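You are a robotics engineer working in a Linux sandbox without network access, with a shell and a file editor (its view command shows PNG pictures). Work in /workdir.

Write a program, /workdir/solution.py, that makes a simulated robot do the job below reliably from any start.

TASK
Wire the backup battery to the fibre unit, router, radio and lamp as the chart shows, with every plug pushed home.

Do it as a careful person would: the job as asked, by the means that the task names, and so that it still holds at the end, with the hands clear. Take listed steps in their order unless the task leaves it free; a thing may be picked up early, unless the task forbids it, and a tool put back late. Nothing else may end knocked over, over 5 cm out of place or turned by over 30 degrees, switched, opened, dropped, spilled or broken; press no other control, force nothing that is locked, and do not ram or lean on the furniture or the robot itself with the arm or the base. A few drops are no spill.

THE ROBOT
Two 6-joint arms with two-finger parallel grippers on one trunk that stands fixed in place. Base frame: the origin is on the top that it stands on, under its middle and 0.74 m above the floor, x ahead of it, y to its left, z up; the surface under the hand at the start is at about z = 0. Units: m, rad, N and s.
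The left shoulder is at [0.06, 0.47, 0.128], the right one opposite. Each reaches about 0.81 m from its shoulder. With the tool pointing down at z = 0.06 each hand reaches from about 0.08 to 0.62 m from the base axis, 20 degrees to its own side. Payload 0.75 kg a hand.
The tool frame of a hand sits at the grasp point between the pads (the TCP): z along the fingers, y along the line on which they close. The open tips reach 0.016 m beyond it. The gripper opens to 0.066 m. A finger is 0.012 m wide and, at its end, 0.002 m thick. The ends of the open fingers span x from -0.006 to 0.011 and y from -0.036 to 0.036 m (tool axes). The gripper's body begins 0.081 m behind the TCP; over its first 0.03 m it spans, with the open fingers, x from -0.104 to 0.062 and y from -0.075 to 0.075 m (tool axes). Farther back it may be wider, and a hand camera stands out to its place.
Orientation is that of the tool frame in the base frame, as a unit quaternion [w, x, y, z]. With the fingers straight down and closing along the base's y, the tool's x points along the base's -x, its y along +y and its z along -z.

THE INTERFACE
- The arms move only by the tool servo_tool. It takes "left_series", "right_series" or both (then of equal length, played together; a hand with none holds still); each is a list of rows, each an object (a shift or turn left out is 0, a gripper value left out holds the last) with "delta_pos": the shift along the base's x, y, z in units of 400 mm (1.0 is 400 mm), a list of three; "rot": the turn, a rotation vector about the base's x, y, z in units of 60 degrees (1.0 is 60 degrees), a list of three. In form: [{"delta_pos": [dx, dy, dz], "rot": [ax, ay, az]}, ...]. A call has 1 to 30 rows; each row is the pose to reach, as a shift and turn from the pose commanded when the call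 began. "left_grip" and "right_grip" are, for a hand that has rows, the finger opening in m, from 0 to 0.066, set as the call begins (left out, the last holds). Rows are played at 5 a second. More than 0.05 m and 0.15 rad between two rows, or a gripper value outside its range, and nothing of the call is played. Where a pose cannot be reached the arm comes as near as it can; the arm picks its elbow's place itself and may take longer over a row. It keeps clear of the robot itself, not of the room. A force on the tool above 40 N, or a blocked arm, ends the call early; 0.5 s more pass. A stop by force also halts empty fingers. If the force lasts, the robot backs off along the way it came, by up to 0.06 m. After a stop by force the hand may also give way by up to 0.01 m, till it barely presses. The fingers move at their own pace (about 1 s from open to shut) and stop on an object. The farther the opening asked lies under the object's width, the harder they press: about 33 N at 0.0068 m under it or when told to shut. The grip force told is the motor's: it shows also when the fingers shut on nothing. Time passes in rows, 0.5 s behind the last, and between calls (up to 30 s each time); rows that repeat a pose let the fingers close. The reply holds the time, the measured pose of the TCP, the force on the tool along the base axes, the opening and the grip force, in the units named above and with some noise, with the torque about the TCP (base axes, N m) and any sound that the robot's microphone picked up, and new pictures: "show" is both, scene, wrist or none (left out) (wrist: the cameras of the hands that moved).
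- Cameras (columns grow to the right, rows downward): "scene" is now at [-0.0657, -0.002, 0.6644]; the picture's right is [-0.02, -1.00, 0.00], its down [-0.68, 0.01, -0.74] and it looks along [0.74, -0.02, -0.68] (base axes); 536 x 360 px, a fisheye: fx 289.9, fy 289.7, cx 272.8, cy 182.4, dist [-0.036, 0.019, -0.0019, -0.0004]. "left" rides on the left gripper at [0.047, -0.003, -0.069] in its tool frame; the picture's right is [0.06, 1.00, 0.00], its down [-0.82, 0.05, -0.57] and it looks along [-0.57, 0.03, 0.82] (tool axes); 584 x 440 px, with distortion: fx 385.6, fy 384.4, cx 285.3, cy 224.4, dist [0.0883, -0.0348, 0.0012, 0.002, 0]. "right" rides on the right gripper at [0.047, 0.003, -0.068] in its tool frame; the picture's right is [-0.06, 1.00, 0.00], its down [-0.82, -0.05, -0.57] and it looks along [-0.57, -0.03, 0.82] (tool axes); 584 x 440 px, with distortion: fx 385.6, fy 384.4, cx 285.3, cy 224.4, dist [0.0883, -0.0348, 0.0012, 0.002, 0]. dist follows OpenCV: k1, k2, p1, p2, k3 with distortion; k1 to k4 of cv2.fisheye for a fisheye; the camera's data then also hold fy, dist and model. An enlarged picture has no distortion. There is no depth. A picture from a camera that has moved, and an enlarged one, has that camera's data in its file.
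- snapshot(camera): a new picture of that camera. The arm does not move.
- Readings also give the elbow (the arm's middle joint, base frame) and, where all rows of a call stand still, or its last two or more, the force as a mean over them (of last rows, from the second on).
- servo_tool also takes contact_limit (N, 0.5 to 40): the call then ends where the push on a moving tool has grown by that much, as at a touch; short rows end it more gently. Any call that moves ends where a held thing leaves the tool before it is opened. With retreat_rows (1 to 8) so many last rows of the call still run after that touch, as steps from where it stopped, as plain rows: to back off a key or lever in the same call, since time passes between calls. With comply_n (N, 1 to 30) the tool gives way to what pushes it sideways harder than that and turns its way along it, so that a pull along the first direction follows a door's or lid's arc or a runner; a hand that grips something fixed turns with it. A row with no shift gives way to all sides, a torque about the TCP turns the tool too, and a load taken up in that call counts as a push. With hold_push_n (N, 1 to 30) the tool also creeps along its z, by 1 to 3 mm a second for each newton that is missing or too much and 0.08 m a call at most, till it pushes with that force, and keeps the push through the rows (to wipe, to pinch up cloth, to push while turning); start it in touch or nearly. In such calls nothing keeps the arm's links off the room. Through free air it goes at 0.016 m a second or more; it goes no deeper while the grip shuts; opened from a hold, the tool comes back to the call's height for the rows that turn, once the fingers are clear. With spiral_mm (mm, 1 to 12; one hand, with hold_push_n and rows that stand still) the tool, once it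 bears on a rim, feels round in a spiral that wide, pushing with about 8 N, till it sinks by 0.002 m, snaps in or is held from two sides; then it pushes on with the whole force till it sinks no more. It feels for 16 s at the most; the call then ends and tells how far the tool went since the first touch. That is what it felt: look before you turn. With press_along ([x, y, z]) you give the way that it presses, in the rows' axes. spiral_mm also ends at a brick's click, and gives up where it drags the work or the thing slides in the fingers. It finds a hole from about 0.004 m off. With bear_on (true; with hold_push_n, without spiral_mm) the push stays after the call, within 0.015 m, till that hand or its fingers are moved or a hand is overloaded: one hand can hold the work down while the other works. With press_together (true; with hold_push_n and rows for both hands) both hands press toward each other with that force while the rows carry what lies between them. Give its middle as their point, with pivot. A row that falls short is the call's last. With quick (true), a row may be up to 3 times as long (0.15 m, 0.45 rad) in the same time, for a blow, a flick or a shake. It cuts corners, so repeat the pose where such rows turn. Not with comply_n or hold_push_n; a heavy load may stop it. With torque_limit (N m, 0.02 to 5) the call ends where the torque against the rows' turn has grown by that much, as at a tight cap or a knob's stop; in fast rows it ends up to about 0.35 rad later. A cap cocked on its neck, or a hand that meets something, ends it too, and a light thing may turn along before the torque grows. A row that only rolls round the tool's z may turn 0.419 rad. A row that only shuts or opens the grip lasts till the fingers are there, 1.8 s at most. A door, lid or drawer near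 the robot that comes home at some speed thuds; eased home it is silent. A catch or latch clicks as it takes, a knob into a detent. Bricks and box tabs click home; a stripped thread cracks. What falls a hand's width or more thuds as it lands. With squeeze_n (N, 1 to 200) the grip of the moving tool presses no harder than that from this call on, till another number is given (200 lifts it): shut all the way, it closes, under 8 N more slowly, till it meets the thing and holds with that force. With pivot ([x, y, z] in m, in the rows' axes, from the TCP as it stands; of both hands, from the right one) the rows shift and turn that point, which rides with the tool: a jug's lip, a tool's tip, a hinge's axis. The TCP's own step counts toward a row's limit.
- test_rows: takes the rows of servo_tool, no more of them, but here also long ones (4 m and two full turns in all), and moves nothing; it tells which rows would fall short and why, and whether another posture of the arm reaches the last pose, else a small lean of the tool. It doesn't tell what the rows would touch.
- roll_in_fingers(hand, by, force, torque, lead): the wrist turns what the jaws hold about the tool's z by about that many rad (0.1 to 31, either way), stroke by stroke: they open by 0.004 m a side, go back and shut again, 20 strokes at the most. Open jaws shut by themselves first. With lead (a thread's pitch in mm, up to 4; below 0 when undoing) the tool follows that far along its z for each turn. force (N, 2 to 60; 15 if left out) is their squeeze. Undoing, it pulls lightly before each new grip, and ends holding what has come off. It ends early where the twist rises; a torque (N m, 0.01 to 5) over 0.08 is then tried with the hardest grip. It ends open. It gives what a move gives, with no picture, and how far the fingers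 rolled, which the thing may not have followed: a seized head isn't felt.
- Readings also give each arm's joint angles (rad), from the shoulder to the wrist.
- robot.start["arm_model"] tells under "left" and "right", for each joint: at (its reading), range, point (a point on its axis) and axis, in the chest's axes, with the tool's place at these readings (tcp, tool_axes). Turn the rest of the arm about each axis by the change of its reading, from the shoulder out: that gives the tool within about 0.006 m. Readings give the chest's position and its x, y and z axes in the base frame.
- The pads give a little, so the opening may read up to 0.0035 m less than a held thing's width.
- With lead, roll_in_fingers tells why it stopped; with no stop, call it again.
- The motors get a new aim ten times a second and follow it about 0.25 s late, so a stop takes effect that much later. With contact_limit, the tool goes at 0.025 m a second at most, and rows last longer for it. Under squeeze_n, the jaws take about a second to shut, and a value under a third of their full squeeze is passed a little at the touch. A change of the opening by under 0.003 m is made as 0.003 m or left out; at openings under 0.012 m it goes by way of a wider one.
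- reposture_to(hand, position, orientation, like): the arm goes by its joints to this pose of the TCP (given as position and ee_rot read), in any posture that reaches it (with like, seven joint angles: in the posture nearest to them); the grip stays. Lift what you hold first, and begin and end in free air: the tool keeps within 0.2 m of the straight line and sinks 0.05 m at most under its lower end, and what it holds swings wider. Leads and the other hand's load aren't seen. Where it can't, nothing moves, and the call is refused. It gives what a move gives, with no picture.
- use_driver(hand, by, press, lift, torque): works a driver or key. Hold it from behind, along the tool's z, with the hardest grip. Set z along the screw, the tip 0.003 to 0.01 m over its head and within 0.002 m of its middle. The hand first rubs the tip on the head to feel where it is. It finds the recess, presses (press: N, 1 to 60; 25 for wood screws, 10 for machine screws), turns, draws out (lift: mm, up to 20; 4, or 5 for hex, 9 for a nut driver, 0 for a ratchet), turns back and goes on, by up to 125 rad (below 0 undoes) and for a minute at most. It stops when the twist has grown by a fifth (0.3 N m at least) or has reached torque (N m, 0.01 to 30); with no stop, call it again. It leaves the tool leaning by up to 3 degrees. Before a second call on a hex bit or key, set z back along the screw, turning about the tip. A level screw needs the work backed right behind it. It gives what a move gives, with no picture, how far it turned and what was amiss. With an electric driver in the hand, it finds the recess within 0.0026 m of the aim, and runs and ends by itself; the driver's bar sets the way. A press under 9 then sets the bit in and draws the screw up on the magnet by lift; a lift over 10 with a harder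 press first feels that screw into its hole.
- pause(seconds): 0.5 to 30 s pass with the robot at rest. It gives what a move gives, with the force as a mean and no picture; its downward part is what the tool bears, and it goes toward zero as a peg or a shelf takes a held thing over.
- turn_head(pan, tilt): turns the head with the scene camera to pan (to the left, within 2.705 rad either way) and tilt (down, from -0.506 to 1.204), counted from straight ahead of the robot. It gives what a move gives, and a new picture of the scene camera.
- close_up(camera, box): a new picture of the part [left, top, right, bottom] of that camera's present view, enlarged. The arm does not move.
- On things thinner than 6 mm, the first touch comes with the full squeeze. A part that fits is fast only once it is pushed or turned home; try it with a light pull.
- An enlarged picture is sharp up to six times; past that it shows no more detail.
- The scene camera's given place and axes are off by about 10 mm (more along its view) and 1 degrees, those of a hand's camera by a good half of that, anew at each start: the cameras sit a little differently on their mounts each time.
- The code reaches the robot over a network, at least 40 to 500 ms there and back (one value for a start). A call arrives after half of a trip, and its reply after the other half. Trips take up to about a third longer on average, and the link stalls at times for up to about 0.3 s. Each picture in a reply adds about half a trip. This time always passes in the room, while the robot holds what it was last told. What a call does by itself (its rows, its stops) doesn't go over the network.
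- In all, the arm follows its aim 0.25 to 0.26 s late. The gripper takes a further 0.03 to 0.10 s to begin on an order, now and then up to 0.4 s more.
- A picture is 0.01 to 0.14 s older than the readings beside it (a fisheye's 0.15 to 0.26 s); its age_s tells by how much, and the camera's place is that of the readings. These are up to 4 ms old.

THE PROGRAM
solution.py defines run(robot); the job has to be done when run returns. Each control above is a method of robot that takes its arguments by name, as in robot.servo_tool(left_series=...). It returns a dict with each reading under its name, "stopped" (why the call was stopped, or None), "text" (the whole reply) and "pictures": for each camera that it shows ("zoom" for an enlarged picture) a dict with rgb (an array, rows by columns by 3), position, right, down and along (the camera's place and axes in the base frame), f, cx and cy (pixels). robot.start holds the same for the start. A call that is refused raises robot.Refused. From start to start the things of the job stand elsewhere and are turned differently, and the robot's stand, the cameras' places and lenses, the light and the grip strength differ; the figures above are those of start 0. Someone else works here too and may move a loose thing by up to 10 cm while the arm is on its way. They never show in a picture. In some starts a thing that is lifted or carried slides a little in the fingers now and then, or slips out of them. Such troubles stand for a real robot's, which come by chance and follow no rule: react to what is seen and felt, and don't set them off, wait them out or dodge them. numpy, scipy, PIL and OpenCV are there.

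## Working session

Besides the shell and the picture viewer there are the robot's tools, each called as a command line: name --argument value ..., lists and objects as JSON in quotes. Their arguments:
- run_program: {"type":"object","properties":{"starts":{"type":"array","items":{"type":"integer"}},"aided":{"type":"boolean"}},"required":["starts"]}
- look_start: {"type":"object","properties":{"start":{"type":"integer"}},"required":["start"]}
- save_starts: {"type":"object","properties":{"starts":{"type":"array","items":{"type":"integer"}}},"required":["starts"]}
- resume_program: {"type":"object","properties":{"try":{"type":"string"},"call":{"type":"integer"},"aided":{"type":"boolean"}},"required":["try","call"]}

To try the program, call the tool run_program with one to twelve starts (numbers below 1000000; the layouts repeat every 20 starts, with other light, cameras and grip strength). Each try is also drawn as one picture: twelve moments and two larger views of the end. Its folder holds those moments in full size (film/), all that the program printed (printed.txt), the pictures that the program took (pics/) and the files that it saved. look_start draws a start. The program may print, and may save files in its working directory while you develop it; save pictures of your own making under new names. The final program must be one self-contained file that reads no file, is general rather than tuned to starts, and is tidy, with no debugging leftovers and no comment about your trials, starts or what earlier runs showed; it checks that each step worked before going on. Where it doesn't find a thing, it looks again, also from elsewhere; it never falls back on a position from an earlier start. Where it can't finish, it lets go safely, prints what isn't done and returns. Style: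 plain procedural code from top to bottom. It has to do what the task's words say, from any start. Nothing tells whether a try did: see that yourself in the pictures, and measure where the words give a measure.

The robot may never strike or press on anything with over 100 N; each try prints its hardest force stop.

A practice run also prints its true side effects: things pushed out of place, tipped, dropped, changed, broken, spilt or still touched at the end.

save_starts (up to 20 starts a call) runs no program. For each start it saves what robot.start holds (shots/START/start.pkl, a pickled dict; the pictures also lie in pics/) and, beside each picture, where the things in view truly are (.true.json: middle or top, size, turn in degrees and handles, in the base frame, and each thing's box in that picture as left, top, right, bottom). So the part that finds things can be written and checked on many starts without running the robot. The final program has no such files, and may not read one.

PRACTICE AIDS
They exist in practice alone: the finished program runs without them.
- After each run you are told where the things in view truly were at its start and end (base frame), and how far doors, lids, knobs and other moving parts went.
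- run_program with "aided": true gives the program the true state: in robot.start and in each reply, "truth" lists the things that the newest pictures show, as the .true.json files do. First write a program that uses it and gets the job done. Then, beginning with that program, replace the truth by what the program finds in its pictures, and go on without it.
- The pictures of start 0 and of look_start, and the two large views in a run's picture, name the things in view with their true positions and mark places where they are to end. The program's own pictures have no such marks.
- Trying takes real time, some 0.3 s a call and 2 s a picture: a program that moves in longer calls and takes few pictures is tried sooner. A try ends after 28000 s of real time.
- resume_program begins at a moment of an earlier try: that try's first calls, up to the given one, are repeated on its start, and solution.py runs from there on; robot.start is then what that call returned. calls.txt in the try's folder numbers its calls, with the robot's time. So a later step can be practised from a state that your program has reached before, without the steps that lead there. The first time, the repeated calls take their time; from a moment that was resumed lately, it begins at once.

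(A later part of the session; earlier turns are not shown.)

```bash
cd /workdir; cat src/p2_cam.py src/p3_fit.py
```

```text
# ---------------------------------------------------------------- the hand cameras

def camera_of(job, hand, picture):
    """A picture with its lens, and its place corrected by what the fingertips showed."""
    left, _, right = np.linalg.svd(np.c_[picture['right'], picture['down'], picture['along']])
    axes = left @ right
    tool_axes = axes @ job.mount[hand].axes.T
    place = np.array(picture['position'])
    return SimpleNamespace(
        rgb=np.ascontiguousarray(picture['rgb']), smooth=cv2.GaussianBlur(picture['rgb'].astype(np.float32), (0, 0), 1.0),
        axes=axes, place=place + tool_axes @ job.mount[hand].error,
        tool=(place - tool_axes @ job.mount[hand].place, tool_axes),
        focal=np.array([picture['f'], picture.get('fy', picture['f'])]),
        centre=np.array([picture['cx'], picture['cy']]), bend=picture.get('dist'))


def project(view, points):
    local = (np.asarray(points) - view.place) @ view.axes
    flat = local[..., :2] / np.maximum(local[..., 2:], 1e-3)
    if view.bend is not None:
        k1, k2, p1, p2, k3 = view.bend
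        x, y = flat[..., 0], flat[..., 1]
        square = np.minimum(x * x + y * y, 1.5)
        gain = 1 + square * (k1 + square * (k2 + square * k3))
        flat = np.stack([x * gain + 2 * p1 * x * y + p2 * (square + 2 * x * x),
                         y * gain + 2 * p2 * x * y + p1 * (square + 2 * y * y)], -1)
    return flat * view.focal + view.centre


def sample(image, pixels):
    pixels = np.asarray(pixels, np.float32)
    return cv2.remap(image, pixels[..., 0], pixels[..., 1], cv2.INTER_LINEAR, borderMode=cv2.BORDER_REPLICATE)


def snapshot(job, hand):
    return camera_of(job, hand, job.robot.snapshot(camera=hand)['pictures'][hand])


def close_up(job, hand, points):
    """An enlarged picture that holds these points, or None where they are out of view."""
    whole = SimpleNamespace(**vars(job.lens[hand]))
    place, axes = tool_pose(job, hand)
    whole.place, whole.axes = place + axes @ (job.mount[hand].place + job.mount[hand].error), axes @ job.mount[hand].axes
    size = np.array(whole.rgb.shape[1::-1], float)
    pixels = project(whole, points)
    middle = (pixels.min(0) + pixels.max(0)) / 2
    if np.any(middle < 0) or np.any(middle > size):
        return None
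    half = size / 2 * np.clip((np.ptp(pixels, axis=0) / size).max(), 0.18, 0.9)
    middle = np.clip(middle, half, size - half)
    box = np.clip(np.r_[middle - half, middle + half], 0, np.r_[size, size])
    return camera_of(job, hand, job.robot.close_up(camera=hand, box=box.tolist())['pictures']['zoom'])


def aim_camera(job, hand, place, target, yaw=0.0):
    """The tool pose that puts the camera at a place, looking at a target."""
    mount = job.mount[hand]
    axes = hand_axes(yaw, -35)
    along, wanted = axes @ mount.axes[:, 2], unit(np.subtract(target, place))
    axes = turn(unit(np.cross(along, wanted)) * np.arccos(along @ wanted)) @ axes
    return place - axes @ mount.place, axes


def new_job(robot):
    job = SimpleNamespace(robot=robot, reading=robot.start, aim={}, way={}, trim={}, mount={}, lens={}, busy=None,
                          holding=None, sockets={}, board=SimpleNamespace(place=0.33 * X, axes=np.eye(3)))
    for hand in HANDS:
        picture = robot.start['pictures'][hand]
        place, axes = tool_pose(job, hand)
        left, _, right = np.linalg.svd(np.c_[picture['right'], picture['down'], picture['along']])
        job.mount[hand] = SimpleNamespace(place=axes.T @ (picture['position'] - place), axes=axes.T @ left @ right,
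                                          error=np.zeros(3))
        job.lens[hand] = camera_of(job, hand, picture)
        job.way[hand], job.trim[hand] = np.zeros(6), np.zeros(6)
    return job


# ---------------------------------------------------------------- fitting shapes to edges
# A shape is a list of convex parts (corners, mix). The mix weighs red, green and blue so that the
# part is brighter than what lies around it; ANY_MIX stands for an edge of any colour.

ANY_MIX = (0.0, 0.0, 0.0)


def placed(corners, place, axes):
    return place + np.asarray(corners) @ axes.T


def box(xs, ys, zs):
    return np.array([[x, y, z] for x in xs for y in ys for z in zs], float)


def hull_of(view, corners):
    """The corners on the outline of a convex part, their pixels, and the outward normal of each side."""
    pixels = project(view, corners)
    ring = cv2.convexHull(pixels.astype(np.float32), returnPoints=False)[:, 0]
    sides = np.roll(pixels[ring], -1, axis=0) - pixels[ring]
    lengths = np.maximum(np.linalg.norm(sides, axis=1), 1e-9)
    return corners[ring], pixels[ring], sides[:, ::-1] * [1, -1] / lengths[:, None], lengths


def outline(view, parts, place, axes, spacing, covers):
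    """Points on the outlines of the parts that nothing covers, with their outward normals and mixes."""
    hulls = [hull_of(view, corners) for corners in covers]
    found = []
    for corners, mix in parts:
        hull = ring, _, normals, lengths = hull_of(view, placed(corners, place, axes))
        marks = np.r_[0, np.cumsum(lengths)]
        along = np.arange(spacing / 2, min(marks[-1], 4000), spacing)
        side = np.searchsorted(marks, along) - 1
        share = ((along - marks[side]) / lengths[side])[:, None]
        points = ring[side] * (1 - share) + np.roll(ring, -1, axis=0)[side] * share
        pixels = project(view, points)
        shown = np.all((pixels > 3) & (pixels < np.array(view.rgb.shape[1::-1]) - 4), axis=1)
        for _, rim, outward, _ in hulls:
            shown &= ((pixels[:, None] - rim) * outward).sum(2).max(1) > 2.5
        found.append(np.c_[points, normals[side], np.tile(mix, (len(side), 1))][shown])
        hulls.append(hull)
    return np.split(np.concatenate(found), [3, 5], axis=1)


def edge_strength(drop, mixes):
    return np.where(mixes.any(-1), (drop * mixes).sum(-1), 0.6 * np.linalg.norm(drop, axis=-1))


def slide_shape(view, parts, place, axes, reach, contrast, depths=(0.0,), covers=()):
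    """Try the shape at all shifts across the line of sight; gives the share of edges met at the best, and its place."""
    sight = unit(place - view.place)
    best = (0.0, place)
    for depth in depths:
        moved = place + depth * sight
        scale = view.focal[0] / ((moved - view.place) @ view.axes[:, 2])
        stride = max(1.5, reach * scale / 22)
        points, normals, mixes = outline(view, parts, moved, axes, max(0.0018 * scale, 3.0), covers)
        if len(points) < 8:
            continue
        pixels, normals = project(view, points), normals * (1 + stride)
        steps = np.arange(-reach * scale, reach * scale + stride, stride)
        shifts = np.stack(np.meshgrid(steps, steps), -1).reshape(-1, 1, 2)
        drop = sample(view.smooth, shifts + pixels - normals) - sample(view.smooth, shifts + pixels + normals)
        scores = np.clip(edge_strength(drop, mixes) / contrast, -0.3, 1).mean(1)
        if scores.max() > best[0]:
            best = (scores.max(), moved + view.axes[:, :2] @ shifts[scores.argmax(), 0] / scale)
    return best


def find_edges(view, pixels, normals, mixes, reach):
    """How far along each normal the strongest edge lies, and how strong it is."""
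    steps = np.arange(-reach - 1.5, reach + 1.6, 0.5)
    profile = sample(view.smooth, pixels[:, None] + steps[:, None] * normals[:, None])
    drop = edge_strength(profile[:, :-4] - profile[:, 4:], mixes[:, None])
    peak = (drop * (1 - 0.4 * (steps[2:-2] / reach) ** 2))[:, 1:-1].argmax(1) + 1
    before, at, after = (drop[np.arange(len(drop)), peak + k] for k in (-1, 0, 1))
    fine = np.clip(0.25 * (after - before) / np.maximum(2 * at - before - after, 1e-3), -0.5, 0.5)
    return steps[peak + 2] + fine, at


def fit_shape(view, parts, place, axes, spread, contrast, covers=(), reaches=(10, 7, 4, 3, 2, 2)):
    """Lay the outlines on the picture's edges; spread is how far place and turn may be off, in the shape's axes."""
    change, share = np.zeros(6), 0.0
    spread = np.array(spread, float)
    moved, turned = place, axes
    for reach in reaches:
        points, normals, mixes = outline(view, parts, moved, turned, 3.0, covers)
        if len(points) < 20:
            return SimpleNamespace(place=place, axes=axes, share=0.0)
        pixels = project(view, points)
        gaps, strength = find_edges(view, pixels, normals, mixes, reach)
        motions = list(axes.T) + [np.cross(axis, points - moved) for axis in axes.T]
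        slopes = np.transpose([((project(view, points + 1e-5 * motion) - pixels) * normals).sum(1) / 1e-5
                               for motion in motions])
        trust = np.clip(strength / contrast - 0.3, 0, 1)
        step = np.zeros(6)
        for width in (2.0, 1.0, 0.6, 0.5):
            weights = trust * np.maximum(0, 1 - ((gaps - slopes @ step) / (0.6 + width * reach)) ** 2) ** 2
            step = np.linalg.solve(slopes.T * weights @ slopes + np.diag(spread ** -2),
                                   slopes.T @ (weights * gaps) - change / spread ** 2)
        change += step
        moved, turned = place + axes @ change[:3], axes @ turn(change[3:])
        share = np.mean((trust > 0.1) * np.maximum(0, 1 - ((gaps - slopes @ step) / 2.5) ** 2))
    return SimpleNamespace(place=moved, axes=turned, share=share)


# ---------------------------------------------------------------- the shapes of fingers, plugs and sockets

FINGER = np.r_[box((-0.001, 0.009), (0.0, 0.0013), [0.016]), box((-0.0147, 0.0167), (0.0036, 0.0193), [-0.024])]
FINGER_MIX = (-1.0, 0.0, 1.0)
METAL_MIX = (-0.6, 0.0, 1.0)
MIX = {'blue': (-0.5, 0.0, 1.0), 'yellow': (0.5, 0.5, -0.6), 'orange': (1.0, 0.0, -0.6), 'white': (0.0, 0.0, 1.0)}
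BODY = 0.028
# Widths and heights of the body, the metal tip, the socket's plate and its hole; then the tip's length.
KINDS = {'round': SimpleNamespace(body=(0.01244, 0.01244), tip=(0.0055, 0.0055), plate=(0.014, 0.014),
                                  hole=(0.0065, 0.0065), length=0.0093),
         'flat': SimpleNamespace(body=(0.017, 0.010), tip=(0.012, 0.0045), plate=(0.022, 0.014),
                                 hole=(0.013, 0.0055), length=0.009),
         'small': SimpleNamespace(body=(0.017, 0.010), tip=(0.0083, 0.0026), plate=(0.022, 0.014),
                                  hole=(0.0093, 0.0036), length=0.0065)}


def fingers(width):
    return [(FINGER + Y * width / 2) * [1, side, 1] for side in (1, -1)]


def section(x, size, radius, steps=4):
    """Points round a cross-section with rounded corners, square to the x axis."""
    angles = np.linspace(0, np.pi / 2, steps + 1)
    corner = np.c_[np.full(steps + 1, x), np.array(size) / 2 - radius + radius * np.c_[np.cos(angles), np.sin(angles)]]
    return np.concatenate([corner * [1, y, z] for y in (1, -1) for z in (1, -1)])


def plug_body(kind):
    """The body's corners; the plug's x points out of its tip, from the body's middle."""
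    size, rounding, rings = np.array(KINDS[kind].body), 0.001 if kind == 'round' else 0.0018, []
    for angle in np.linspace(0, np.pi / 2, 4):
        inset = rounding * (1 - np.cos(angle))
        radius = (size[0] / 2 if kind == 'round' else rounding) - inset
        rings.append(section(rounding * (1 - np.sin(angle)) - BODY / 2, size - 2 * inset, radius))
    rear = np.concatenate(rings)
    return np.r_[rear, section(BODY / 2, size, size[0] / 2) if kind == 'round' else rear * [-1, 1, 1]]


def plug_tip(kind):
    size, end = np.array(KINDS[kind].tip), BODY / 2 + KINDS[kind].length
    nose = size / 2 if kind == 'round' else size * [1, 0.5] - [0.0012, 0]
    return np.concatenate([section(x, across, across[0] / 2 if kind == 'round' else 0.0)
                           for x, across in ((BODY / 2, size), (end - 0.002, size), (end, nose))])


def plug_collar():
    return np.r_[section(-BODY / 2, (0.008, 0.008), 0.004), section(-BODY / 2 - 0.012, (0.008, 0.008), 0.004)]


def socket_parts(kind):
    """The hole and the plate round it; the socket's x points into it."""
    sizes = KINDS[kind]
    return [(section(0.0004, sizes.hole, sizes.hole[0] / 2 if kind == 'round' else 0.0, 8), (-0.33, -0.33, -0.33)),
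            (section(0, sizes.plate, 0.0), ANY_MIX)]


def calibrate_camera(job, hand, view):
    """Find the open fingertips against the table, and from them where the camera sits on the hand."""
    place, axes = view.tool
    parts = [(corners, FINGER_MIX) for corners in fingers(opening(job, hand))]
    _, guess = slide_shape(view, parts, place, axes, 0.016, 30, np.arange(-0.026, 0.027, 0.002))
    fit = fit_shape(view, parts, guess, axes, [0.003] * 3 + [0.004] * 3, 12)
    if fit.share > 0.7:
        job.mount[hand].error = job.mount[hand].error - axes.T @ (fit.place - place)
    return fit.share > 0.7
```

```bash
cd /workdir; cat src/p4_room.py src/p5_table.py src/p6_board.py
```

```text
# ---------------------------------------------------------------- keeping clear of the things on the board

# Boxes in the board's frame (its origin lies under the middle of the battery's face): x from, y from, x to, y to, top.
OBSTACLES = np.array([[-0.13, -0.106, 0.0, 0.106, 0.108],      # battery
                      [-0.074, -0.062, -0.056, 0.062, 0.149],  # its handle
                      [-0.06, 0.13, 0.0, 0.27, 0.106],         # radio
                      [-0.055, 0.21, -0.035, 0.255, 0.196],    # its aerial
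                      [-0.09, 0.305, -0.005, 0.387, 0.153],    # lamp
                      [-0.09, -0.39, 0.0, 0.39, 0.070],        # router, fibre unit and the lamp's foot
                      [-0.095, -0.27, -0.07, -0.15, 0.172],    # the router's aerials
                      [-0.30, -0.19, -0.16, 0.19, 0.40]])      # chart
HAND = np.concatenate([box((-0.015, 0.017), (-0.035, 0.035), [-0.025]),
                       box((-0.022, 0.03), (-0.05, 0.0, 0.05), [-0.06]),
                       box((-0.03, 0.005, 0.04), np.linspace(-0.075, 0.075, 9), (-0.081, -0.11)),
                       box((-0.04, -0.055, -0.07, -0.085), (-0.022, 0.0, 0.022), [-0.099]),
                       box([-0.104], (-0.022, 0.0, 0.022), (-0.11, -0.13)),
                       box([0.065], (-0.022, 0.022), (-0.065, -0.1))])
ARM_RADIUS = 0.042


def is_clear(job, hand, joints):
    """Whether hand and arm keep off the table and the things on the board, with room for the readings' errors."""
    place, axes, _ = forward(hand, joints)
    shoulder, wrist = SHOULDER * [1, SIDE[hand], 1], place - axes[:, 2] * WRIST_TO_TCP
    elbow = shoulder + turn(-Z * SIDE[hand] * joints[0]) @ turn(Y * joints[1]) @ UPPER_ARM
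    links = np.r_[np.linspace(shoulder, elbow, 10), np.linspace(elbow, wrist, 14), np.linspace(wrist, place, 6)[1:3]]
    points = (np.r_[placed(HAND, place, axes), links] - job.board.place) @ job.board.axes
    room = np.r_[0.002 + 0.06 * np.linalg.norm(HAND, axis=1), np.full(len(links), ARM_RADIUS)]
    beyond = np.maximum(points[:, None] - OBSTACLES[:, 2:], 0)
    beyond[..., :2] = np.maximum(beyond[..., :2], OBSTACLES[:, :2] - points[:, None, :2])
    return bool(np.all(np.minimum(np.linalg.norm(beyond, axis=2).min(1), points[:, 2]) > room))


def feasible(job, hand, place, axes, slack=0.004):
    return reachable(hand, place, axes, slack, 0.1) and is_clear(job, hand, inverse(hand, place, axes))


def travel(job, hand, place, axes, grip=None, heights=(0.10, 0.14, 0.18, 0.22), pace=0.035):
    """Go up, across and down to a pose, no higher than it takes to keep clear; the other arm makes way first."""
    if job.busy not in (None, hand):
        park(job, job.busy)
    job.busy = hand
    start, start_axes = tool_pose(job, hand)
    for height in heights:
        poses = [(np.r_[start[:2], max(start[2], height)], start_axes), (np.r_[place[:2], max(place[2], height)], axes),
                 (place, axes)]
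        path = joint_path(hand, joints_now(job, hand), poses[:2], 0.02)
        if all(is_clear(job, hand, joints) for joints in path if forward(hand, joints)[0][2] > height - 0.005):
            break
    move(job, hand, *poses, pace=pace, grip=grip)


def park_pose(hand):
    return np.array([0.42, 0.46 * SIDE[hand], 0.22]), hand_axes(100 * SIDE[hand])


def park(job, hand):
    job.busy = hand
    travel(job, hand, *park_pose(hand), heights=(0.14, 0.18, 0.22))
    take_command(job, hand, *park_pose(hand))
    job.trim[hand], job.busy = np.zeros(6), None


# ---------------------------------------------------------------- finding the leads on the table

COLOURS = tuple(MIX)
BOARD_EDGE = 0.014
TABLE_EDGES = (0.32, 0.58)


def colour_of(rgb):
    """The number of the lead colour that each pixel is nearest to."""
    red, green, blue = np.moveaxis(np.asarray(rgb, float), -1, 0)
    return np.select([blue > 1.35 * red, blue > 0.68 * red, green - blue > 0.7 * (red - blue)],
                     [COLOURS.index(name) for name in ('blue', 'white', 'yellow')], COLOURS.index('orange'))


def table_map(job, hand, view, middle, half, height=0.004):
    """The table round a point as seen from above, 1 mm a cell: the cells, which are seen, and the lead colour in each."""
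    xs, ys = (middle[k] + np.arange(-half[k], half[k], 0.001) for k in (0, 1))
    cells = np.stack(np.meshgrid(xs, ys, [height], indexing='ij'), -1)[:, :, 0]
    pixels = project(view, cells)
    free = np.ones(view.rgb.shape[:2], np.uint8)
    for corners in fingers(opening(job, hand)):
        longer = np.r_[corners, corners[4:] + (corners[4:] - corners[:4]) * 0.3]
        cv2.fillConvexPoly(free, np.clip(hull_of(view, placed(longer, *view.tool))[1], -9000, 9000).astype(np.int32), 0)
    for socket in [socket for socket in job.sockets.values() if socket.filled]:
        corners = placed(box((-0.045, 0.0), *[(-0.013, 0.013)] * 2), socket.place, socket.axes)
        cv2.fillConvexPoly(free, np.clip(hull_of(view, corners)[1], -9000, 9000).astype(np.int32), 0)
    free = cv2.erode(free, np.ones((7, 7)), borderValue=0)
    ahead, across, _ = np.moveaxis((cells - job.board.place) @ job.board.axes, -1, 0)
    seen = (sample(free, pixels) > 0) & (ahead > BOARD_EDGE) & (ahead < TABLE_EDGES[0]) & (np.abs(across) < TABLE_EDGES[1])
    rgb = sample(view.rgb, pixels)
    if seen.any():
        rgb[~seen] = np.median(rgb[seen], axis=0)
    wood = cv2.medianBlur(rgb, 51).astype(float) + 1
    colours = colour_of(rgb)
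    stands_out = np.where(colours == COLOURS.index('blue'), rgb[..., 2] > 1.3 * wood[..., 2],
                          (rgb / wood)[..., :2].mean(-1) > 1.27)
    return SimpleNamespace(cells=cells, seen=seen, colours=np.where(seen & stands_out, colours, -1))


def plug_guesses(table, colour):
    """Where the map holds something of this colour with the outline of a plug, the likeliest first."""
    own = (table.colours == COLOURS.index(colour)).astype(np.float32)
    own_or_hidden = np.maximum(own, 0.5 * ((table.colours >= 0) | ~table.seen)).astype(np.float32)
    x, y = np.mgrid[-30:31, -30:31]
    scores, angles = [], np.arange(0, 360, 10)
    for angle in angles:
        along, across = x * heading(angle)[0] + y * heading(angle)[1], abs(y * heading(angle)[0] - x * heading(angle)[1])
        body, collar = (abs(along) < 13) & (across < 5.5), (abs(along + 22) < 6) & (across < 2.5)
        flanks, ahead = (abs(along) < 18) & (abs(across - 12.5) < 2), (abs(along - 22) < 5) & (across < 7)
        scores.append(cv2.filter2D(own_or_hidden, -1, body / body.sum(), borderType=cv2.BORDER_CONSTANT)
                      + cv2.filter2D(own, -1, 0.3 * (body / body.sum() + collar / collar.sum() - ahead / ahead.sum())
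                                     - flanks / flanks.sum(), borderType=cv2.BORDER_CONSTANT))
    best, guesses = np.max(scores, 0), []
    while best.max() > 1.1 and len(guesses) < 6:
        row, column = np.unravel_index(best.argmax(), best.shape)
        guesses.append(SimpleNamespace(place=table.cells[row, column] * [1, 1, 0] + 0.006 * Z, score=best.max(),
                                       axes=turn(Z * np.radians(angles[np.argmax(scores, 0)[row, column]]))))
        cv2.circle(best, (int(column), int(row)), 30, 0, -1)
    return guesses


def fit_plug(view, colour, kind, place, axes, spread, covers, reaches=(12, 8, 5, 3, 2)):
    fit = SimpleNamespace(place=place, axes=axes)
    for mix, contrast, stage in ((MIX[colour], 20, reaches), (ANY_MIX, 12, (3, 2, 2))):
        fit = fit_shape(view, [(plug_body(kind), mix)], fit.place, fit.axes, spread, contrast,
                        [*covers, placed(plug_collar(), fit.place, fit.axes)], stage)
    return SimpleNamespace(colour=colour, kind=kind, **vars(fit))


def has_colour(view, plug):
    top = placed(box(np.linspace(-0.012, 0.012, 9), (-0.003, 0, 0.003), [0.002]), plug.place, plug.axes)
    return COLOURS[colour_of(np.median(sample(view.smooth, project(view, top)[None])[0], axis=0))] == plug.colour


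def recognise_plug(job, hand, guess, colour, kinds, reach=0.006):
    """Enlarge a guess; gives the plug there, of the kind whose body and tip fit best, or None."""
    view = close_up(job, hand, guess.place + box(*[(-0.024 - reach, 0.024 + reach)] * 2, [0.0]))
    if view is None:
        return None
    covers = [placed(corners, *view.tool) for corners in fingers(opening(job, hand))]
    span = np.linalg.norm(guess.place - view.place)
    best, found = 0.0, None
    for kind in kinds:
        score, place = slide_shape(view, [(plug_body(kind), MIX[colour])], guess.place, guess.axes, reach, 40,
                                   np.linspace(-0.09, 0.09, 7) * span, covers)
        plug = fit_plug(view, colour, kind, place, guess.axes, [0.05 * span] * 3 + [0.03, 0.03, 0.1], covers)
        body = placed(plug_body(kind), plug.place, plug.axes)
        metal = slide_shape(view, [(plug_tip(kind), METAL_MIX)], plug.place, plug.axes, 0.0003, 25, covers=[*covers, body])[0]
        own = has_colour(view, plug)
        trace('recognise', colour, kind, score, plug.share, metal, own, plug.place)
        if own and plug.share > 0.6 and abs(plug.place[2]) < 0.03 and plug.share + 0.5 * metal > best:
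            best, found = plug.share + 0.5 * metal, plug
    return found


# Where the camera stands and where it looks, across the table, for the looks that cover one side of it.
LOOKS = ((0.50, 0.50), (0.36, 0.36), (0.22, 0.22), (0.11, 0.06))


def look_down(job, hand, across, towards):
    """Look at the table from above; gives its map."""
    ahead = job.board.place[0] + 0.16
    for height in (0.32, 0.30, 0.28):
        pose = aim_camera(job, hand, np.array([ahead, across, height]), (ahead - 0.005, towards, 0), 25 * SIDE[hand] * abs(across) / 0.5)
        if reachable(hand, *pose):
            break
    travel(job, hand, *pose, grip=0.066)
    return table_map(job, hand, snapshot(job, hand), (ahead + 0.005, towards), (0.16, 0.18))


def looks_from(across):
    """All the looks at the table, those nearest to a place first."""
    looks = [(hand, SIDE[hand] * stand, SIDE[hand] * towards) for hand in HANDS for stand, towards in LOOKS]
    return sorted(looks, key=lambda look: abs(look[2] - across))


def find_plug(job, colour, kind, kinds, across, within):
    """Look over the table, from a place outwards, for a loose plug of this colour and kind."""
    for hand, stand, towards in looks_from(across):
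        if abs(towards - across) > within + 0.1:
            break
        guesses = plug_guesses(look_down(job, hand, stand, towards), colour)
        trace('look', hand, towards, [np.r_[guess.place[:2], guess.score] for guess in guesses])
        for guess in sorted(guesses, key=lambda guess: (guess.score < 1.4, abs(guess.place[1] - across))):
            plug = abs(guess.place[1] - across) < within and recognise_plug(job, hand, guess, colour, kinds)
            if plug and plug.kind == kind:
                return plug
    raise Setback('no loose %s plug is in sight' % colour)


# ---------------------------------------------------------------- the board and its sockets

# Each socket's kind and its distance to the left of the battery's middle.
SOCKETS = {'9 V': ('round', -0.075), '12 V': ('round', -0.025), 'USB A': ('flat', 0.025), 'USB B': ('flat', 0.075),
           'router': ('round', -0.202), 'fibre unit': ('round', -0.346), 'radio': ('small', 0.198), 'lamp': ('round', 0.346)}
PORTS = tuple(SOCKETS)[:4]
SOCKET_HEIGHT = 0.042
INWARDS = np.diag([-1.0, -1.0, 1.0])


def match_ports(view, face):
    """How well and where a row of dark holes in light plates lies on the upright plane at this distance."""
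    ys, zs = np.arange(-0.30, 0.26, 0.001), np.arange(0.01, 0.075, 0.001)
    cells = np.stack(np.meshgrid([face], ys, zs, indexing='ij'), -1)[0]
    light = sample(view.smooth.min(2), project(view, cells))
    scores = []
    for kind, across in (SOCKETS[port] for port in PORTS):
        wide = round((KINDS[kind].plate[0] + KINDS[kind].hole[0]) * 250)
        rim = np.min([np.roll(light, step, (0, 1)) for step in ((wide, 0), (-wide, 0), (0, 5), (0, -5))], axis=0)
        spot = cv2.dilate(np.clip((rim - light) / (rim + 20), 0, 1), np.ones((3, 3)))
        scores.append(np.roll(spot, -round(across * 1000), 0))
    total = np.sort(scores, axis=0)[:3].mean(0)
    return total.max(), cells[np.unravel_index(total.argmax(), total.shape)]


def find_board(job):
    """Find the battery's ports; the devices stand in a row with them."""
    for hand, stand, towards in (('left', 0.13, 0.0), ('right', -0.13, -0.03), ('left', 0.17, 0.07), ('right', -0.17, -0.1)):
        travel(job, hand, *aim_camera(job, hand, np.array([0.47, stand, 0.21]), (0.30, towards, 0.04), 15 * SIDE[hand]))
        view = snapshot(job, hand)
        score, place = max((match_ports(view, face) for face in np.arange(0.23, 0.385, 0.005)), key=lambda match: match[0])
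        parts = [(corners - Y * SOCKETS[port][1], mix) for port in PORTS for corners, mix in socket_parts(SOCKETS[port][0])]
        covers = [placed(corners, *view.tool) for corners in fingers(opening(job, hand))]
        fit = fit_shape(view, parts, place, INWARDS, [0.01] * 3 + [0.05] * 3, 15, covers, (4, 3, 2, 2))
        trace('board', score, place, fit.share, fit.place)
        if score > 0.3 and fit.share > 0.6:
            job.board = SimpleNamespace(place=fit.place * [1, 1, 0], axes=np.eye(3))
            return
    raise Setback('the battery is not in sight')


def tool_for(place, axes, held):
    """The tool pose that puts what it holds, given in the tool's frame, at this pose."""
    tool_axes = axes @ held.axes.T
    return place - tool_axes @ held.place, tool_axes


def plug_before(socket, gap):
    """The pose of a plug whose tip is this far in front of the socket."""
    return socket.place - socket.axes[:, 0] * (gap + KINDS[socket.kind].length + BODY / 2), socket.axes


def find_hole(view, socket, reach):
    """How clearly and where, near a socket's place, a dark hole lies in a light plate."""
    size = np.array(KINDS[socket.kind].hole)
    steps = np.arange(-reach, reach, 0.0004)
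    shifts = np.stack(np.meshgrid([0.0], steps, steps), -1).reshape(-1, 1, 3)
    hole, plate = (sample(view.smooth.min(2), project(view, placed(shifts + section(0, ring, ring[1] / 2), socket.place, socket.axes)))
                   for ring in (0.55 * size, size + 0.0045))
    light = np.percentile(plate, 20, axis=1)
    scores = (light - hole.max(1)) / (light + 20)
    return scores.max(), placed(shifts[scores > scores.max() - 0.05].mean(0)[0], socket.place, socket.axes)


def fit_socket(view, socket, reach, covers):
    """Find a socket whose hole is in full view."""
    score, place = find_hole(view, socket, reach)
    parts = socket_parts(socket.kind)
    _, place = slide_shape(view, parts, place, socket.axes, 0.0015, 40, np.linspace(-reach, reach, 13), covers)
    fit = fit_shape(view, parts, place, socket.axes, [reach / 3] * 3 + [0.06] * 3, 10, covers, (6, 4, 3, 2, 2))
    trace(' hole', score)
    fit.share *= score > 0.4
    return fit


def look_at_socket(job, socket, reach):
    """Stand the empty hand in front of a socket, as it will hold the plug; gives the picture and the socket's fit."""
    hand = 'left' if socket.place[1] > 0 else 'right'
    axes = hand_axes(10 * SIDE[hand], 12)
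    place = socket.place + [0.06, 0, 0.03]
    travel(job, hand, place, lean_to_reach(hand, place, axes), grip=0.045, heights=(0.07, 0.1, 0.14, 0.18))
    view = close_up(job, hand, placed(box((-0.03, 0), *[(-0.016 - reach, 0.016 + reach)] * 2), socket.place, socket.axes))
    if view is None:
        raise Setback('the socket of the %s is out of view' % socket.name)
    return hand, view, fit_socket(view, socket, reach, [placed(corners, *view.tool) for corners in fingers(opening(job, hand))])


def find_sockets(job):
    """Look at each socket from near by, and lay the board's frame along them."""
    job.sockets = {}
    for name in ('USB A', 'USB B', 'radio', 'lamp', '12 V', '9 V', 'router', 'fibre unit'):
        kind, across = SOCKETS[name]
        socket = SimpleNamespace(name=name, kind=kind, axes=job.board.axes @ INWARDS, across=across, filled=False,
                                 place=placed([0, across, SOCKET_HEIGHT], job.board.place, job.board.axes))
        for reach in (0.016, 0.024):
            _, view, fit = look_at_socket(job, socket, reach)
            trace('socket', name, fit.share, fit.place, np.degrees(turn_vector(fit.axes @ INWARDS)))
            if fit.share > 0.6:
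                break
        else:
            raise Setback('the socket of the %s is not in sight' % name)
        socket.place = fit.place
        job.sockets[name] = socket
        offsets = np.array([known.across for known in job.sockets.values()])
        places = np.array([known.place for known in job.sockets.values()])
        spread = offsets - offsets.mean()
        job.board.axes = turn(-Z * (spread @ places[:, 0]) / (spread @ spread + 0.005))
        job.board.place = (places.mean(0) - job.board.axes[:, 1] * offsets.mean()) * [1, 1, 0]


def calibrate_cameras(job):
    for hand in HANDS:
        for across in (0.40, 0.30, 0.22, 0.35):
            travel(job, hand, *aim_camera(job, hand, np.array([0.48, across * SIDE[hand], 0.28]),
                                          (0.46, across * SIDE[hand], 0), 20 * SIDE[hand]), grip=0.04, heights=(0.2,))
            set_grip(job, hand, 0.04)
            view = close_up(job, hand, placed(box((-0.015, 0.02), (-0.042, 0.042), [0.016]), *tool_pose(job, hand)))
            if calibrate_camera(job, hand, view):
                break
        else:
            raise Setback('the %s fingertips are not in sight' % hand)
```

```bash
cd /workdir; cat src/p7_pick.py src/p8_push.py
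```

```text
# ---------------------------------------------------------------- picking plugs up and laying them down
# A grip is a hand with a facing (180 when the plug points away from the camera, else 0), a pitch and a roll.

PAD_MIDDLE = 0.004
PUSH_GRIP = -0.005
LOOK_HEIGHTS = (0.06, 0.025)
CARRY_HEIGHTS = (0.085, 0.12, 0.16, 0.2)


def bearing_of(axes):
    return np.degrees(np.arctan2(axes[1, 0], axes[0, 0]))


def lying(kind, place, bearing):
    return SimpleNamespace(kind=kind, place=np.r_[place[:2], KINDS[kind].body[1] / 2], axes=turn(Z * np.radians(bearing)))


def grip_pose(plug, grip, shift=PUSH_GRIP):
    """The tool pose that holds a plug this far ahead of its middle, the fingertips just off the table."""
    pitch = np.radians(grip.pitch)
    slope = np.clip(np.arcsin(plug.axes[2, 0]), -0.15, 0.15)
    axes = turn(Z * np.radians(bearing_of(plug.axes))) @ turn(-Y * slope) @ hand_axes(grip.facing, grip.pitch, grip.roll)
    depth = 0.016 - (KINDS[plug.kind].body[1] / 2 - 0.0004 - 0.005 * abs(np.sin(pitch))) / np.cos(pitch)
    return plug.place + plug.axes[:, 0] * shift - axes @ [PAD_MIDDLE, 0, depth], axes


def can_take(job, plug, grip, slack):
    place, axes = grip_pose(plug, grip)
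    return feasible(job, grip.hand, place, axes, slack) and reachable(grip.hand, place - axes[:, 2] * 0.045, axes, slack - 0.005)


def turns_short_way(hand, first, second):
    """Whether the wrist gets from one pose to the other without winding the lead round the long way."""
    midway = forward(hand, (inverse(hand, *first) + inverse(hand, *second)) / 2)[1]
    return midway[:2, 1] @ unit(first[1][:2, 1] + second[1][:2, 1] + 1e-9) > 0.5


def upright_grip(job, plug, hand, facing, slack, pitches=range(-40, 31, 10)):
    """The least leaning grip with this hand and facing that reaches the plug, or None."""
    for pitch, roll in sorted(((pitch, roll) for pitch in pitches for roll in range(-30, 31, 10)),
                              key=lambda lean: np.hypot(lean[0] - 3, 1.6 * lean[1])):
        grip = SimpleNamespace(hand=hand, facing=facing, pitch=pitch, roll=roll)
        if can_take(job, plug, grip, slack):
            return grip
    return None


def push_pose(socket, grip, gap, shift=PUSH_GRIP):
    """The tool pose that holds a plug with this grip, its tip at a gap from the socket."""
    place, axes = plug_before(socket, gap)
    return grip_pose(SimpleNamespace(kind=socket.kind, place=place, axes=axes),
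                     SimpleNamespace(**{**vars(grip), 'roll': grip.lean}), shift)


def stances(job, socket):
    """The hands, pitches and sideways leans with which a plug can be pushed into a socket, the best first."""
    for lean in (0, 10, -10, 20, -20) if socket.kind == 'round' else (0,):
        grips = [SimpleNamespace(hand=hand, facing=180, pitch=pitch, roll=0, lean=lean)
                 for pitch in (18, 14, 22, 11, 26, 8, 30, 5, 34, 2, -2) for hand in HANDS]
        grips = [grip for grip in grips if feasible(job, grip.hand, *push_pose(socket, grip, -KINDS[socket.kind].length))
                 and reachable(grip.hand, *push_pose(socket, grip, 0.008), 0.003)]
        if grips:
            return grips
    return []


def pushing_grip(job, plug, socket, slack):
    """A grip that takes the plug where it lies and can push it into the socket, or None."""
    for roll in (0, 10, -10, 20, -20) if plug.kind == 'round' else (0, 8, -8):
        for stance in socket.stances:
            grip = SimpleNamespace(**{**vars(stance), 'roll': roll})
            if can_take(job, plug, grip, slack) and turns_short_way(grip.hand, grip_pose(plug, grip), push_pose(socket, grip, 0)):
                return grip
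    return None


def plan_shift(job, plug, wanted, turn_by, socket=None):
    """Choose a grip, and a free place near the wanted one to lay the plug down, turned; from there it is to reach a socket."""
    table = look_down(job, *looks_from(wanted[1])[0])
    others = (table.colours >= 0) & (table.colours != COLOURS.index(plug.colour))
    room = cv2.distanceTransform((~others).astype(np.uint8), cv2.DIST_L2, 3) / 1000
    bearing = bearing_of(plug.axes) + turn_by
    spots = []
    for cell, free in zip(table.cells[::15, ::15].reshape(-1, 3), room[::15, ::15].ravel()):
        ahead, across, _ = (cell - job.board.place) @ job.board.axes
        if 0.06 < ahead < 0.25 and abs(across) < 0.52:
            spots.append((np.linalg.norm(cell[:2] - wanted[:2]) + 8 * max(0.0, 0.035 - free), cell))
    spots = [cell for _, cell in sorted(spots, key=lambda spot: spot[0])]
    if socket:
        shoulder = SHOULDER * [1, SIDE[socket.stances[0].hand], 1]
        spots = ([cell for cell in spots if pushing_grip(job, lying(plug.kind, cell, bearing), socket, 0.012)]
                 + sorted(spots, key=lambda cell: np.linalg.norm(cell - shoulder)))
    grips = [upright_grip(job, plug, hand, facing, slack) for slack in (0.012, 0.0) for hand in HANDS for facing in (0, 180)]
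    grips = sorted(filter(None, grips), key=lambda grip: np.hypot(grip.pitch, 1.6 * grip.roll) + grip.facing / 100)
    for cell in spots:
        # The lead springs back, so the plug is turned a little too far.
        laid = lying(plug.kind, cell, bearing + np.clip(turn_by / 4, -22, 22))
        for grip in grips:
            put = upright_grip(job, laid, grip.hand, grip.facing, 0.0, range(max(grip.pitch - 20, -40), min(grip.pitch + 21, 31), 10))
            if put and turns_short_way(grip.hand, grip_pose(plug, grip), grip_pose(laid, put)):
                return grip, laid, put
    raise Setback('the %s plug lies out of reach' % plug.colour)


def cluttered(table, plug, shift):
    """How much of the other leads lies where the fingers would come down."""
    along, across, _ = np.moveaxis((table.cells - plug.place) @ turn(Z * np.radians(bearing_of(plug.axes))), -1, 0)
    beside = np.abs(across) - KINDS[plug.kind].body[0] / 2
    other = (table.colours >= 0) & (table.colours != COLOURS.index(plug.colour))
    return np.sum(other & (np.abs(along - shift) < 0.007) & (beside > 0.0005) & (beside < 0.009))


def rolled_like(axes, model):
    across = unit(np.cross(np.cross(axes[:, 0], model[:, 1]), axes[:, 0]))
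    return np.c_[axes[:, 0], across, np.cross(axes[:, 0], across)]


def in_tool(view, plug):
    """A plug's pose, and its tip, in the frame of the tool that carries the camera."""
    place, axes = (plug.place - view.tool[0]) @ view.tool[1], view.tool[1].T @ plug.axes
    tip = place + axes[:, 0] * (BODY / 2 + KINDS[plug.kind].length)
    return SimpleNamespace(**{**vars(plug), 'place': place, 'axes': axes, 'tip': tip})


def held_now(job, hand, plug):
    """Look at the plug between the fingers; gives its pose in the tool's frame."""
    view = close_up(job, hand, placed(plug.place + box(*[(-0.017, 0.017)] * 2, [0.0]), *tool_pose(job, hand)))
    half = KINDS[plug.kind].body[0] / 2
    pads = [placed(box((-0.004, 0.010), (side * (half - 0.002), side * (half + 0.003)), (0.0105, 0.011)), *view.tool)
            for side in (1, -1)]
    place, axes = placed(plug.place, *view.tool), view.tool[1] @ plug.axes
    spread = [0.003, 0.002, 0.003, 0.2 if plug.kind == 'round' else 0.03, 0.15, 0.05]
    fit = max((fit_plug(view, plug.colour, plug.kind, place, axes @ turn(X * roll), spread, pads, (8, 6, 4, 3))
               for roll in ((0.0, 0.2) if plug.kind == 'round' else (0.0,))), key=lambda candidate: candidate.share)
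    for pitch in (0.0, 0.2, -0.2) if fit.share < 0.8 else ():
        tilted = axes @ turn(Y * pitch)
        _, slid = slide_shape(view, [(plug_body(plug.kind), MIX[plug.colour])], place, tilted, 0.007, 40, (-0.002, 0.002), pads)
        fit = max(fit, fit_plug(view, plug.colour, plug.kind, slid, tilted, spread, pads, (16, 12, 8, 5, 3)),
                  key=lambda candidate: candidate.share)
    if plug.kind == 'round':
        fit.axes = rolled_like(fit.axes, axes)
    fit = in_tool(view, fit)
    trace('held', fit.share, fit.place * 1000, fit.tip * 1000, np.degrees(turn_vector(fit.axes @ np.diag([-1, 1, -1.]))), opening(job, hand))
    if fit.share < 0.55 or abs(fit.place[1]) > 0.003:
        raise Setback('the %s plug is not between the fingers' % plug.colour)
    return fit


def pick_up(job, plug, grip, shifts):
    """Take a plug off the table, where its sides are free; gives its pose in the tool's frame."""
    hand, width = grip.hand, KINDS[plug.kind].body[0]
    place, axes = grip_pose(plug, grip)
    travel(job, hand, place - axes[:, 2] * LOOK_HEIGHTS[0], axes, grip=0.05)
    table = table_map(job, hand, snapshot(job, hand), plug.place, (0.06, 0.06))
    guesses = [guess for guess in plug_guesses(table, plug.colour) if guess.axes[:, 0] @ plug.axes[:, 0] > 0.8]
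    seen = guesses and recognise_plug(job, hand, guesses[0], plug.colour, [plug.kind])
    if not seen:
        raise Setback('the %s plug is no longer where it was' % plug.colour)
    shift = min(shifts, key=lambda shift: cluttered(table, seen, shift) // 6)
    crowded = cluttered(table, seen, shift) >= 12
    trace('pick', plug.colour, plug.kind, vars(grip), seen.place, bearing_of(seen.axes), shift, cluttered(table, seen, shift))
    place, axes = grip_pose(seen, grip, shift)
    if not feasible(job, hand, place, axes, -0.002):
        raise Setback('the %s plug lies otherwise than it seemed to' % plug.colour)
    nudge(job, hand, place - axes[:, 2] * LOOK_HEIGHTS[1], axes)
    seen = recognise_plug(job, hand, seen, plug.colour, [plug.kind]) or seen
    place, axes = grip_pose(seen, grip, shift)
    set_grip(job, hand, width + 0.011)
    nudge(job, hand, place - axes[:, 2] * 0.013, axes)
    move(job, hand, (place + Z * (0.003 if crowded else 0.0), axes), pace=0.004)
    trace(' down', (tool_pose(job, hand)[0] - place) @ axes * 1000, place[2])
    job.holding = 'loose'
    set_grip(job, hand, 0.0)
    if abs(opening(job, hand) - width + 0.001) > 0.003:
        raise Setback('the fingers missed the %s plug (%.4f)' % (plug.colour, opening(job, hand)))
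    lifted = place + Z * 0.035 + X * max(0.0, job.board.place[0] + 0.06 - place[0]), axes
    move(job, hand, (place + Z * 0.015, axes), lifted, pace=0.008)
    seen.place, seen.axes = (seen.place - place) @ axes * [1, 0, 1], hand_axes(grip.facing, grip.pitch).T
    return held_now(job, hand, seen)


def let_go(job, hand, width=0.032):
    """Open the fingers and draw them straight back."""
    set_grip(job, hand, width)
    job.holding = None
    place, axes = tool_pose(job, hand)
    move(job, hand, (place - axes[:, 2] * 0.03, axes), pace=0.008)


def shift_plug(job, plug, wanted, turn_by, socket=None):
    grip, laid, put = plan_shift(job, plug, wanted, turn_by, socket)
    trace('shift', plug.place, bearing_of(plug.axes), 'to', laid.place, bearing_of(laid.axes), vars(put))
    pick_up(job, plug, grip, (0.0, -0.004, 0.004, -0.008, 0.008))
    place, axes = grip_pose(laid, put, 0.0)
    travel(job, grip.hand, place + Z * 0.02, axes, heights=CARRY_HEIGHTS, pace=0.02)
    move(job, grip.hand, (place + Z * 0.002, axes), pace=0.006)
    let_go(job, grip.hand)
    return laid.place[1]


# ---------------------------------------------------------------- pushing a plug into its socket

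# How far a socket may be from where it is thought to be: seen whole, and seen half hidden by the plug.
CLEAR_SPREAD = [0.003] * 3 + [0.03] * 3
HIDDEN_SPREAD = [0.0001, 0.002, 0.002] + [0.002] * 3
HOME_GAP = 0.0006


def sight(job, hand, plug, socket, reach, spread):
    """Look at the socket past a plug, given in the tool's frame; gives the socket as seen, and how the plug stands to it."""
    view = close_up(job, hand, placed(box([0.0], *[(-0.011 - reach, 0.011 + reach)] * 2), socket.place, socket.axes))
    if view is None:
        raise Setback('the socket of the %s is out of view' % socket.name)
    pose = placed(plug.place, *view.tool), view.tool[1] @ plug.axes
    covers = ([placed(corners, *view.tool) for corners in fingers(opening(job, hand))]
              + [placed(corners, *pose) for corners in (plug_body(plug.kind), plug_tip(plug.kind))])
    parts, inwards, ray = socket_parts(socket.kind), socket.axes[:, 0], unit(socket.place - view.place)
    _, place = slide_shape(view, parts, socket.place, socket.axes, reach, 40,
                           np.linspace(-reach, reach, 5) if reach > 0.006 else (0.0,), covers)
    if reach <= 0.006:
        place = place - ray * ((place - socket.place) @ inwards) / (ray @ inwards)
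    seen = SimpleNamespace(**{**vars(socket), **vars(fit_shape(view, parts, place, socket.axes, spread, 10, covers))})
    seen.ray = ray @ seen.axes
    seen.miss = (placed([BODY / 2 + KINDS[plug.kind].length, 0, 0], *pose) - seen.place) @ seen.axes
    # Once the tip is in the hole, the upper rim of the body tells how far it has yet to go.
    half = KINDS[plug.kind].body[1] / 2
    rim = (placed([BODY / 2, 0, half], *pose) - seen.place) @ seen.axes
    seen.gap = (rim[2] - half) * seen.ray[0] / seen.ray[2] - rim[0]
    trace(' sight', seen.share, 'miss', seen.miss * 1000, 'gap', seen.gap * 1000, np.degrees(turn_vector(seen.axes.T @ pose[1])), 'at', seen.place * 1000, np.degrees(turn_vector(seen.axes @ INWARDS)), 'F', job.reading[hand + '_contact_force'])
    if seen.share < 0.35:
        raise Setback('the socket of the %s is not in sight' % socket.name)
    return seen


def press(job, hand, tip, axes, way, force):
    """Aim the joints so that the tip, where it is, pushes along a way, with the tool in these axes."""
    joints = inverse(hand, placed(tip, *tool_pose(job, hand)) - axes @ tip, axes)
    torques = forward(hand, joints)[2].T @ np.r_[force * way, np.cross(axes @ tip, force * way)]
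    aim = joints + SAG + job.trim[hand] + FRICTION * job.way[hand] + torques / STIFFNESS
    play(job, hand, list(np.linspace(job.aim[hand], aim, 5)[1:]) + [aim])


def enter(job, hand, held, seen):
    """Bring the tip up to the hole in shorter and shorter steps, looking after each, and into it; gives the tool's axes."""
    for gap in (0.009, 0.005, 0.003, 0.0022, 0.0018, 0.0015):
        nudge(job, hand, *tool_for(*plug_before(seen, gap), held), pace=0.003, gain=0.9)
        seen = sight(job, hand, held, seen, 0.004, HIDDEN_SPREAD)
        if gap < 0.004 and np.abs(seen.miss[1:]).max() < (0.0009 if held.kind == 'round' else 0.0006):
            break
    place, axes = tool_for(*plug_before(seen, -0.005), held)
    move(job, hand, (place, axes), pace=0.002)
    return seen, axes


def insert(job, grip, held, socket):
    """Put the held plug into its socket and push it harder and harder, till it is home or slides in the fingers."""
    hand, length = grip.hand, KINDS[held.kind].length
    held.axes = held.axes @ turn(X * np.radians(grip.lean))
    travel(job, hand, *tool_for(*plug_before(socket, 0.024), held), heights=CARRY_HEIGHTS, pace=0.02)
    held = held_now(job, hand, held)
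    seen = sight(job, hand, held, socket, 0.012, CLEAR_SPREAD)
    for attempt in range(6):
        nudge(job, hand, *tool_for(*plug_before(seen, 0.015), held), pace=0.003, gain=0.9)
        held = held_now(job, hand, held)
        if not feasible(job, hand, *tool_for(*plug_before(seen, -length), held), -0.003) or held.tip[0] > -length - 0.006:
            raise Setback('the %s plug has slid too far in the fingers' % held.colour)
        seen = sight(job, hand, held, seen, 0.005, HIDDEN_SPREAD if attempt else CLEAR_SPREAD)
        seen, axes = enter(job, hand, held, seen)
        first, was_home = held, False
        for force in (0, 6, 9, 12, 15, 18, 21):
            if force:
                press(job, hand, held.tip, axes, seen.axes[:, 0], force)
            held = held_now(job, hand, held)
            now = sight(job, hand, held, seen, 0.003, HIDDEN_SPREAD)
            inside = now.miss[0] > 0.0012 and now.gap < length - 0.002
            trace('push', force, 'gap', now.gap * 1000, inside, 'slid', (held.place - first.place) * 1000)
            if inside:
                job.holding, socket.filled, socket.grip = 'plugged', True, grip
            off_hole = abs(now.miss[1]) > 0.0012 or abs(now.miss[2]) > 0.0015 or force >= 9
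            slid = (held.place - first.place) @ held.axes[:, 0] < -0.003
            if slid or (not inside and off_hole) or (now.gap < HOME_GAP and (was_home or force >= 12)):
                break
            was_home = now.gap < HOME_GAP
        if inside:
            socket.place, socket.axes = now.place, now.axes
            press(job, hand, held.tip, axes, seen.axes[:, 0], 1.0)
            return let_go(job, hand)
        job.holding, socket.filled = 'loose', False
        # The tip stands on the plate, which shows how far off the plate truly is.
        seen.place = now.place + seen.axes @ now.ray * np.clip(0.7 * now.miss[0], -0.001, 0.001) / now.ray[0]
        move(job, hand, tool_for(*plug_before(seen, 0.012), held), pace=0.004)
    raise Setback('the %s plug does not find the hole of the %s' % (held.colour, socket.name))


def inspect(job, socket):
    """Look at a socket with the empty hand; gives it as seen, with the plug that sits in it, or None."""
    hand, kind, colour = socket.grip.hand, socket.kind, socket.colour
    place, axes = push_pose(socket, socket.grip, -KINDS[kind].length)
    travel(job, hand, place - axes[:, 2] * 0.03, axes, grip=0.04, heights=CARRY_HEIGHTS)
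    home, axes = plug_before(socket, 0.002 - KINDS[kind].length)
    view = close_up(job, hand, placed(box(*[(-0.026, 0.026)] * 2, [0.0]), home, axes))
    covers = [placed(corners, *view.tool) for corners in fingers(opening(job, hand))]
    _, place = slide_shape(view, [(plug_body(kind), MIX[colour])], home, axes, 0.009, 40, np.linspace(-0.006, 0.006, 5), covers)
    plug = fit_plug(view, colour, kind, place, axes, [0.004] * 3 + [0.2 if kind == 'round' else 0.05, 0.05, 0.05], covers)
    offset = (plug.place - home) @ axes
    trace('inspect', socket.name, plug.share, offset * 1000, np.degrees(turn_vector(axes.T @ plug.axes)))
    if plug.share < 0.55 or np.abs(offset[1:]).max() > 0.007 or not has_colour(view, plug):
        return None
    plug.axes = rolled_like(plug.axes, axes)
    seen = sight(job, hand, in_tool(view, plug), socket, 0.005, HIDDEN_SPREAD)
    seen.plug = plug
    return seen


def push_from_behind(job, socket, plug):
    """Shut the fingers on the collar of a plug that is not yet home, and push on the back of its body."""
    hand, way = socket.grip.hand, plug.axes[:, 0]
    place, axes = grip_pose(plug, SimpleNamespace(**{**vars(socket.grip), 'roll': socket.grip.lean}), -BODY / 2 - 0.009)
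    set_grip(job, hand, 0.026)
    for height in (0.025, 0.012, 0.0):
        nudge(job, hand, place - axes[:, 2] * height, axes, pace=0.005)
    job.holding = 'plugged'
    set_grip(job, hand, 0.0)
    trace('behind', opening(job, hand), (tool_pose(job, hand)[0] - place) @ axes * 1000)
    tip = (plug.place + way * BODY / 2 - place) @ axes
    for force in (6, 10, 14, 18, 21, 1):
        press(job, hand, tip, axes, way, force)
        trace(' behind', force, (tool_pose(job, hand)[0] - place) @ plug.axes * 1000, job.reading[hand + '_contact_force'])
    let_go(job, hand)
```

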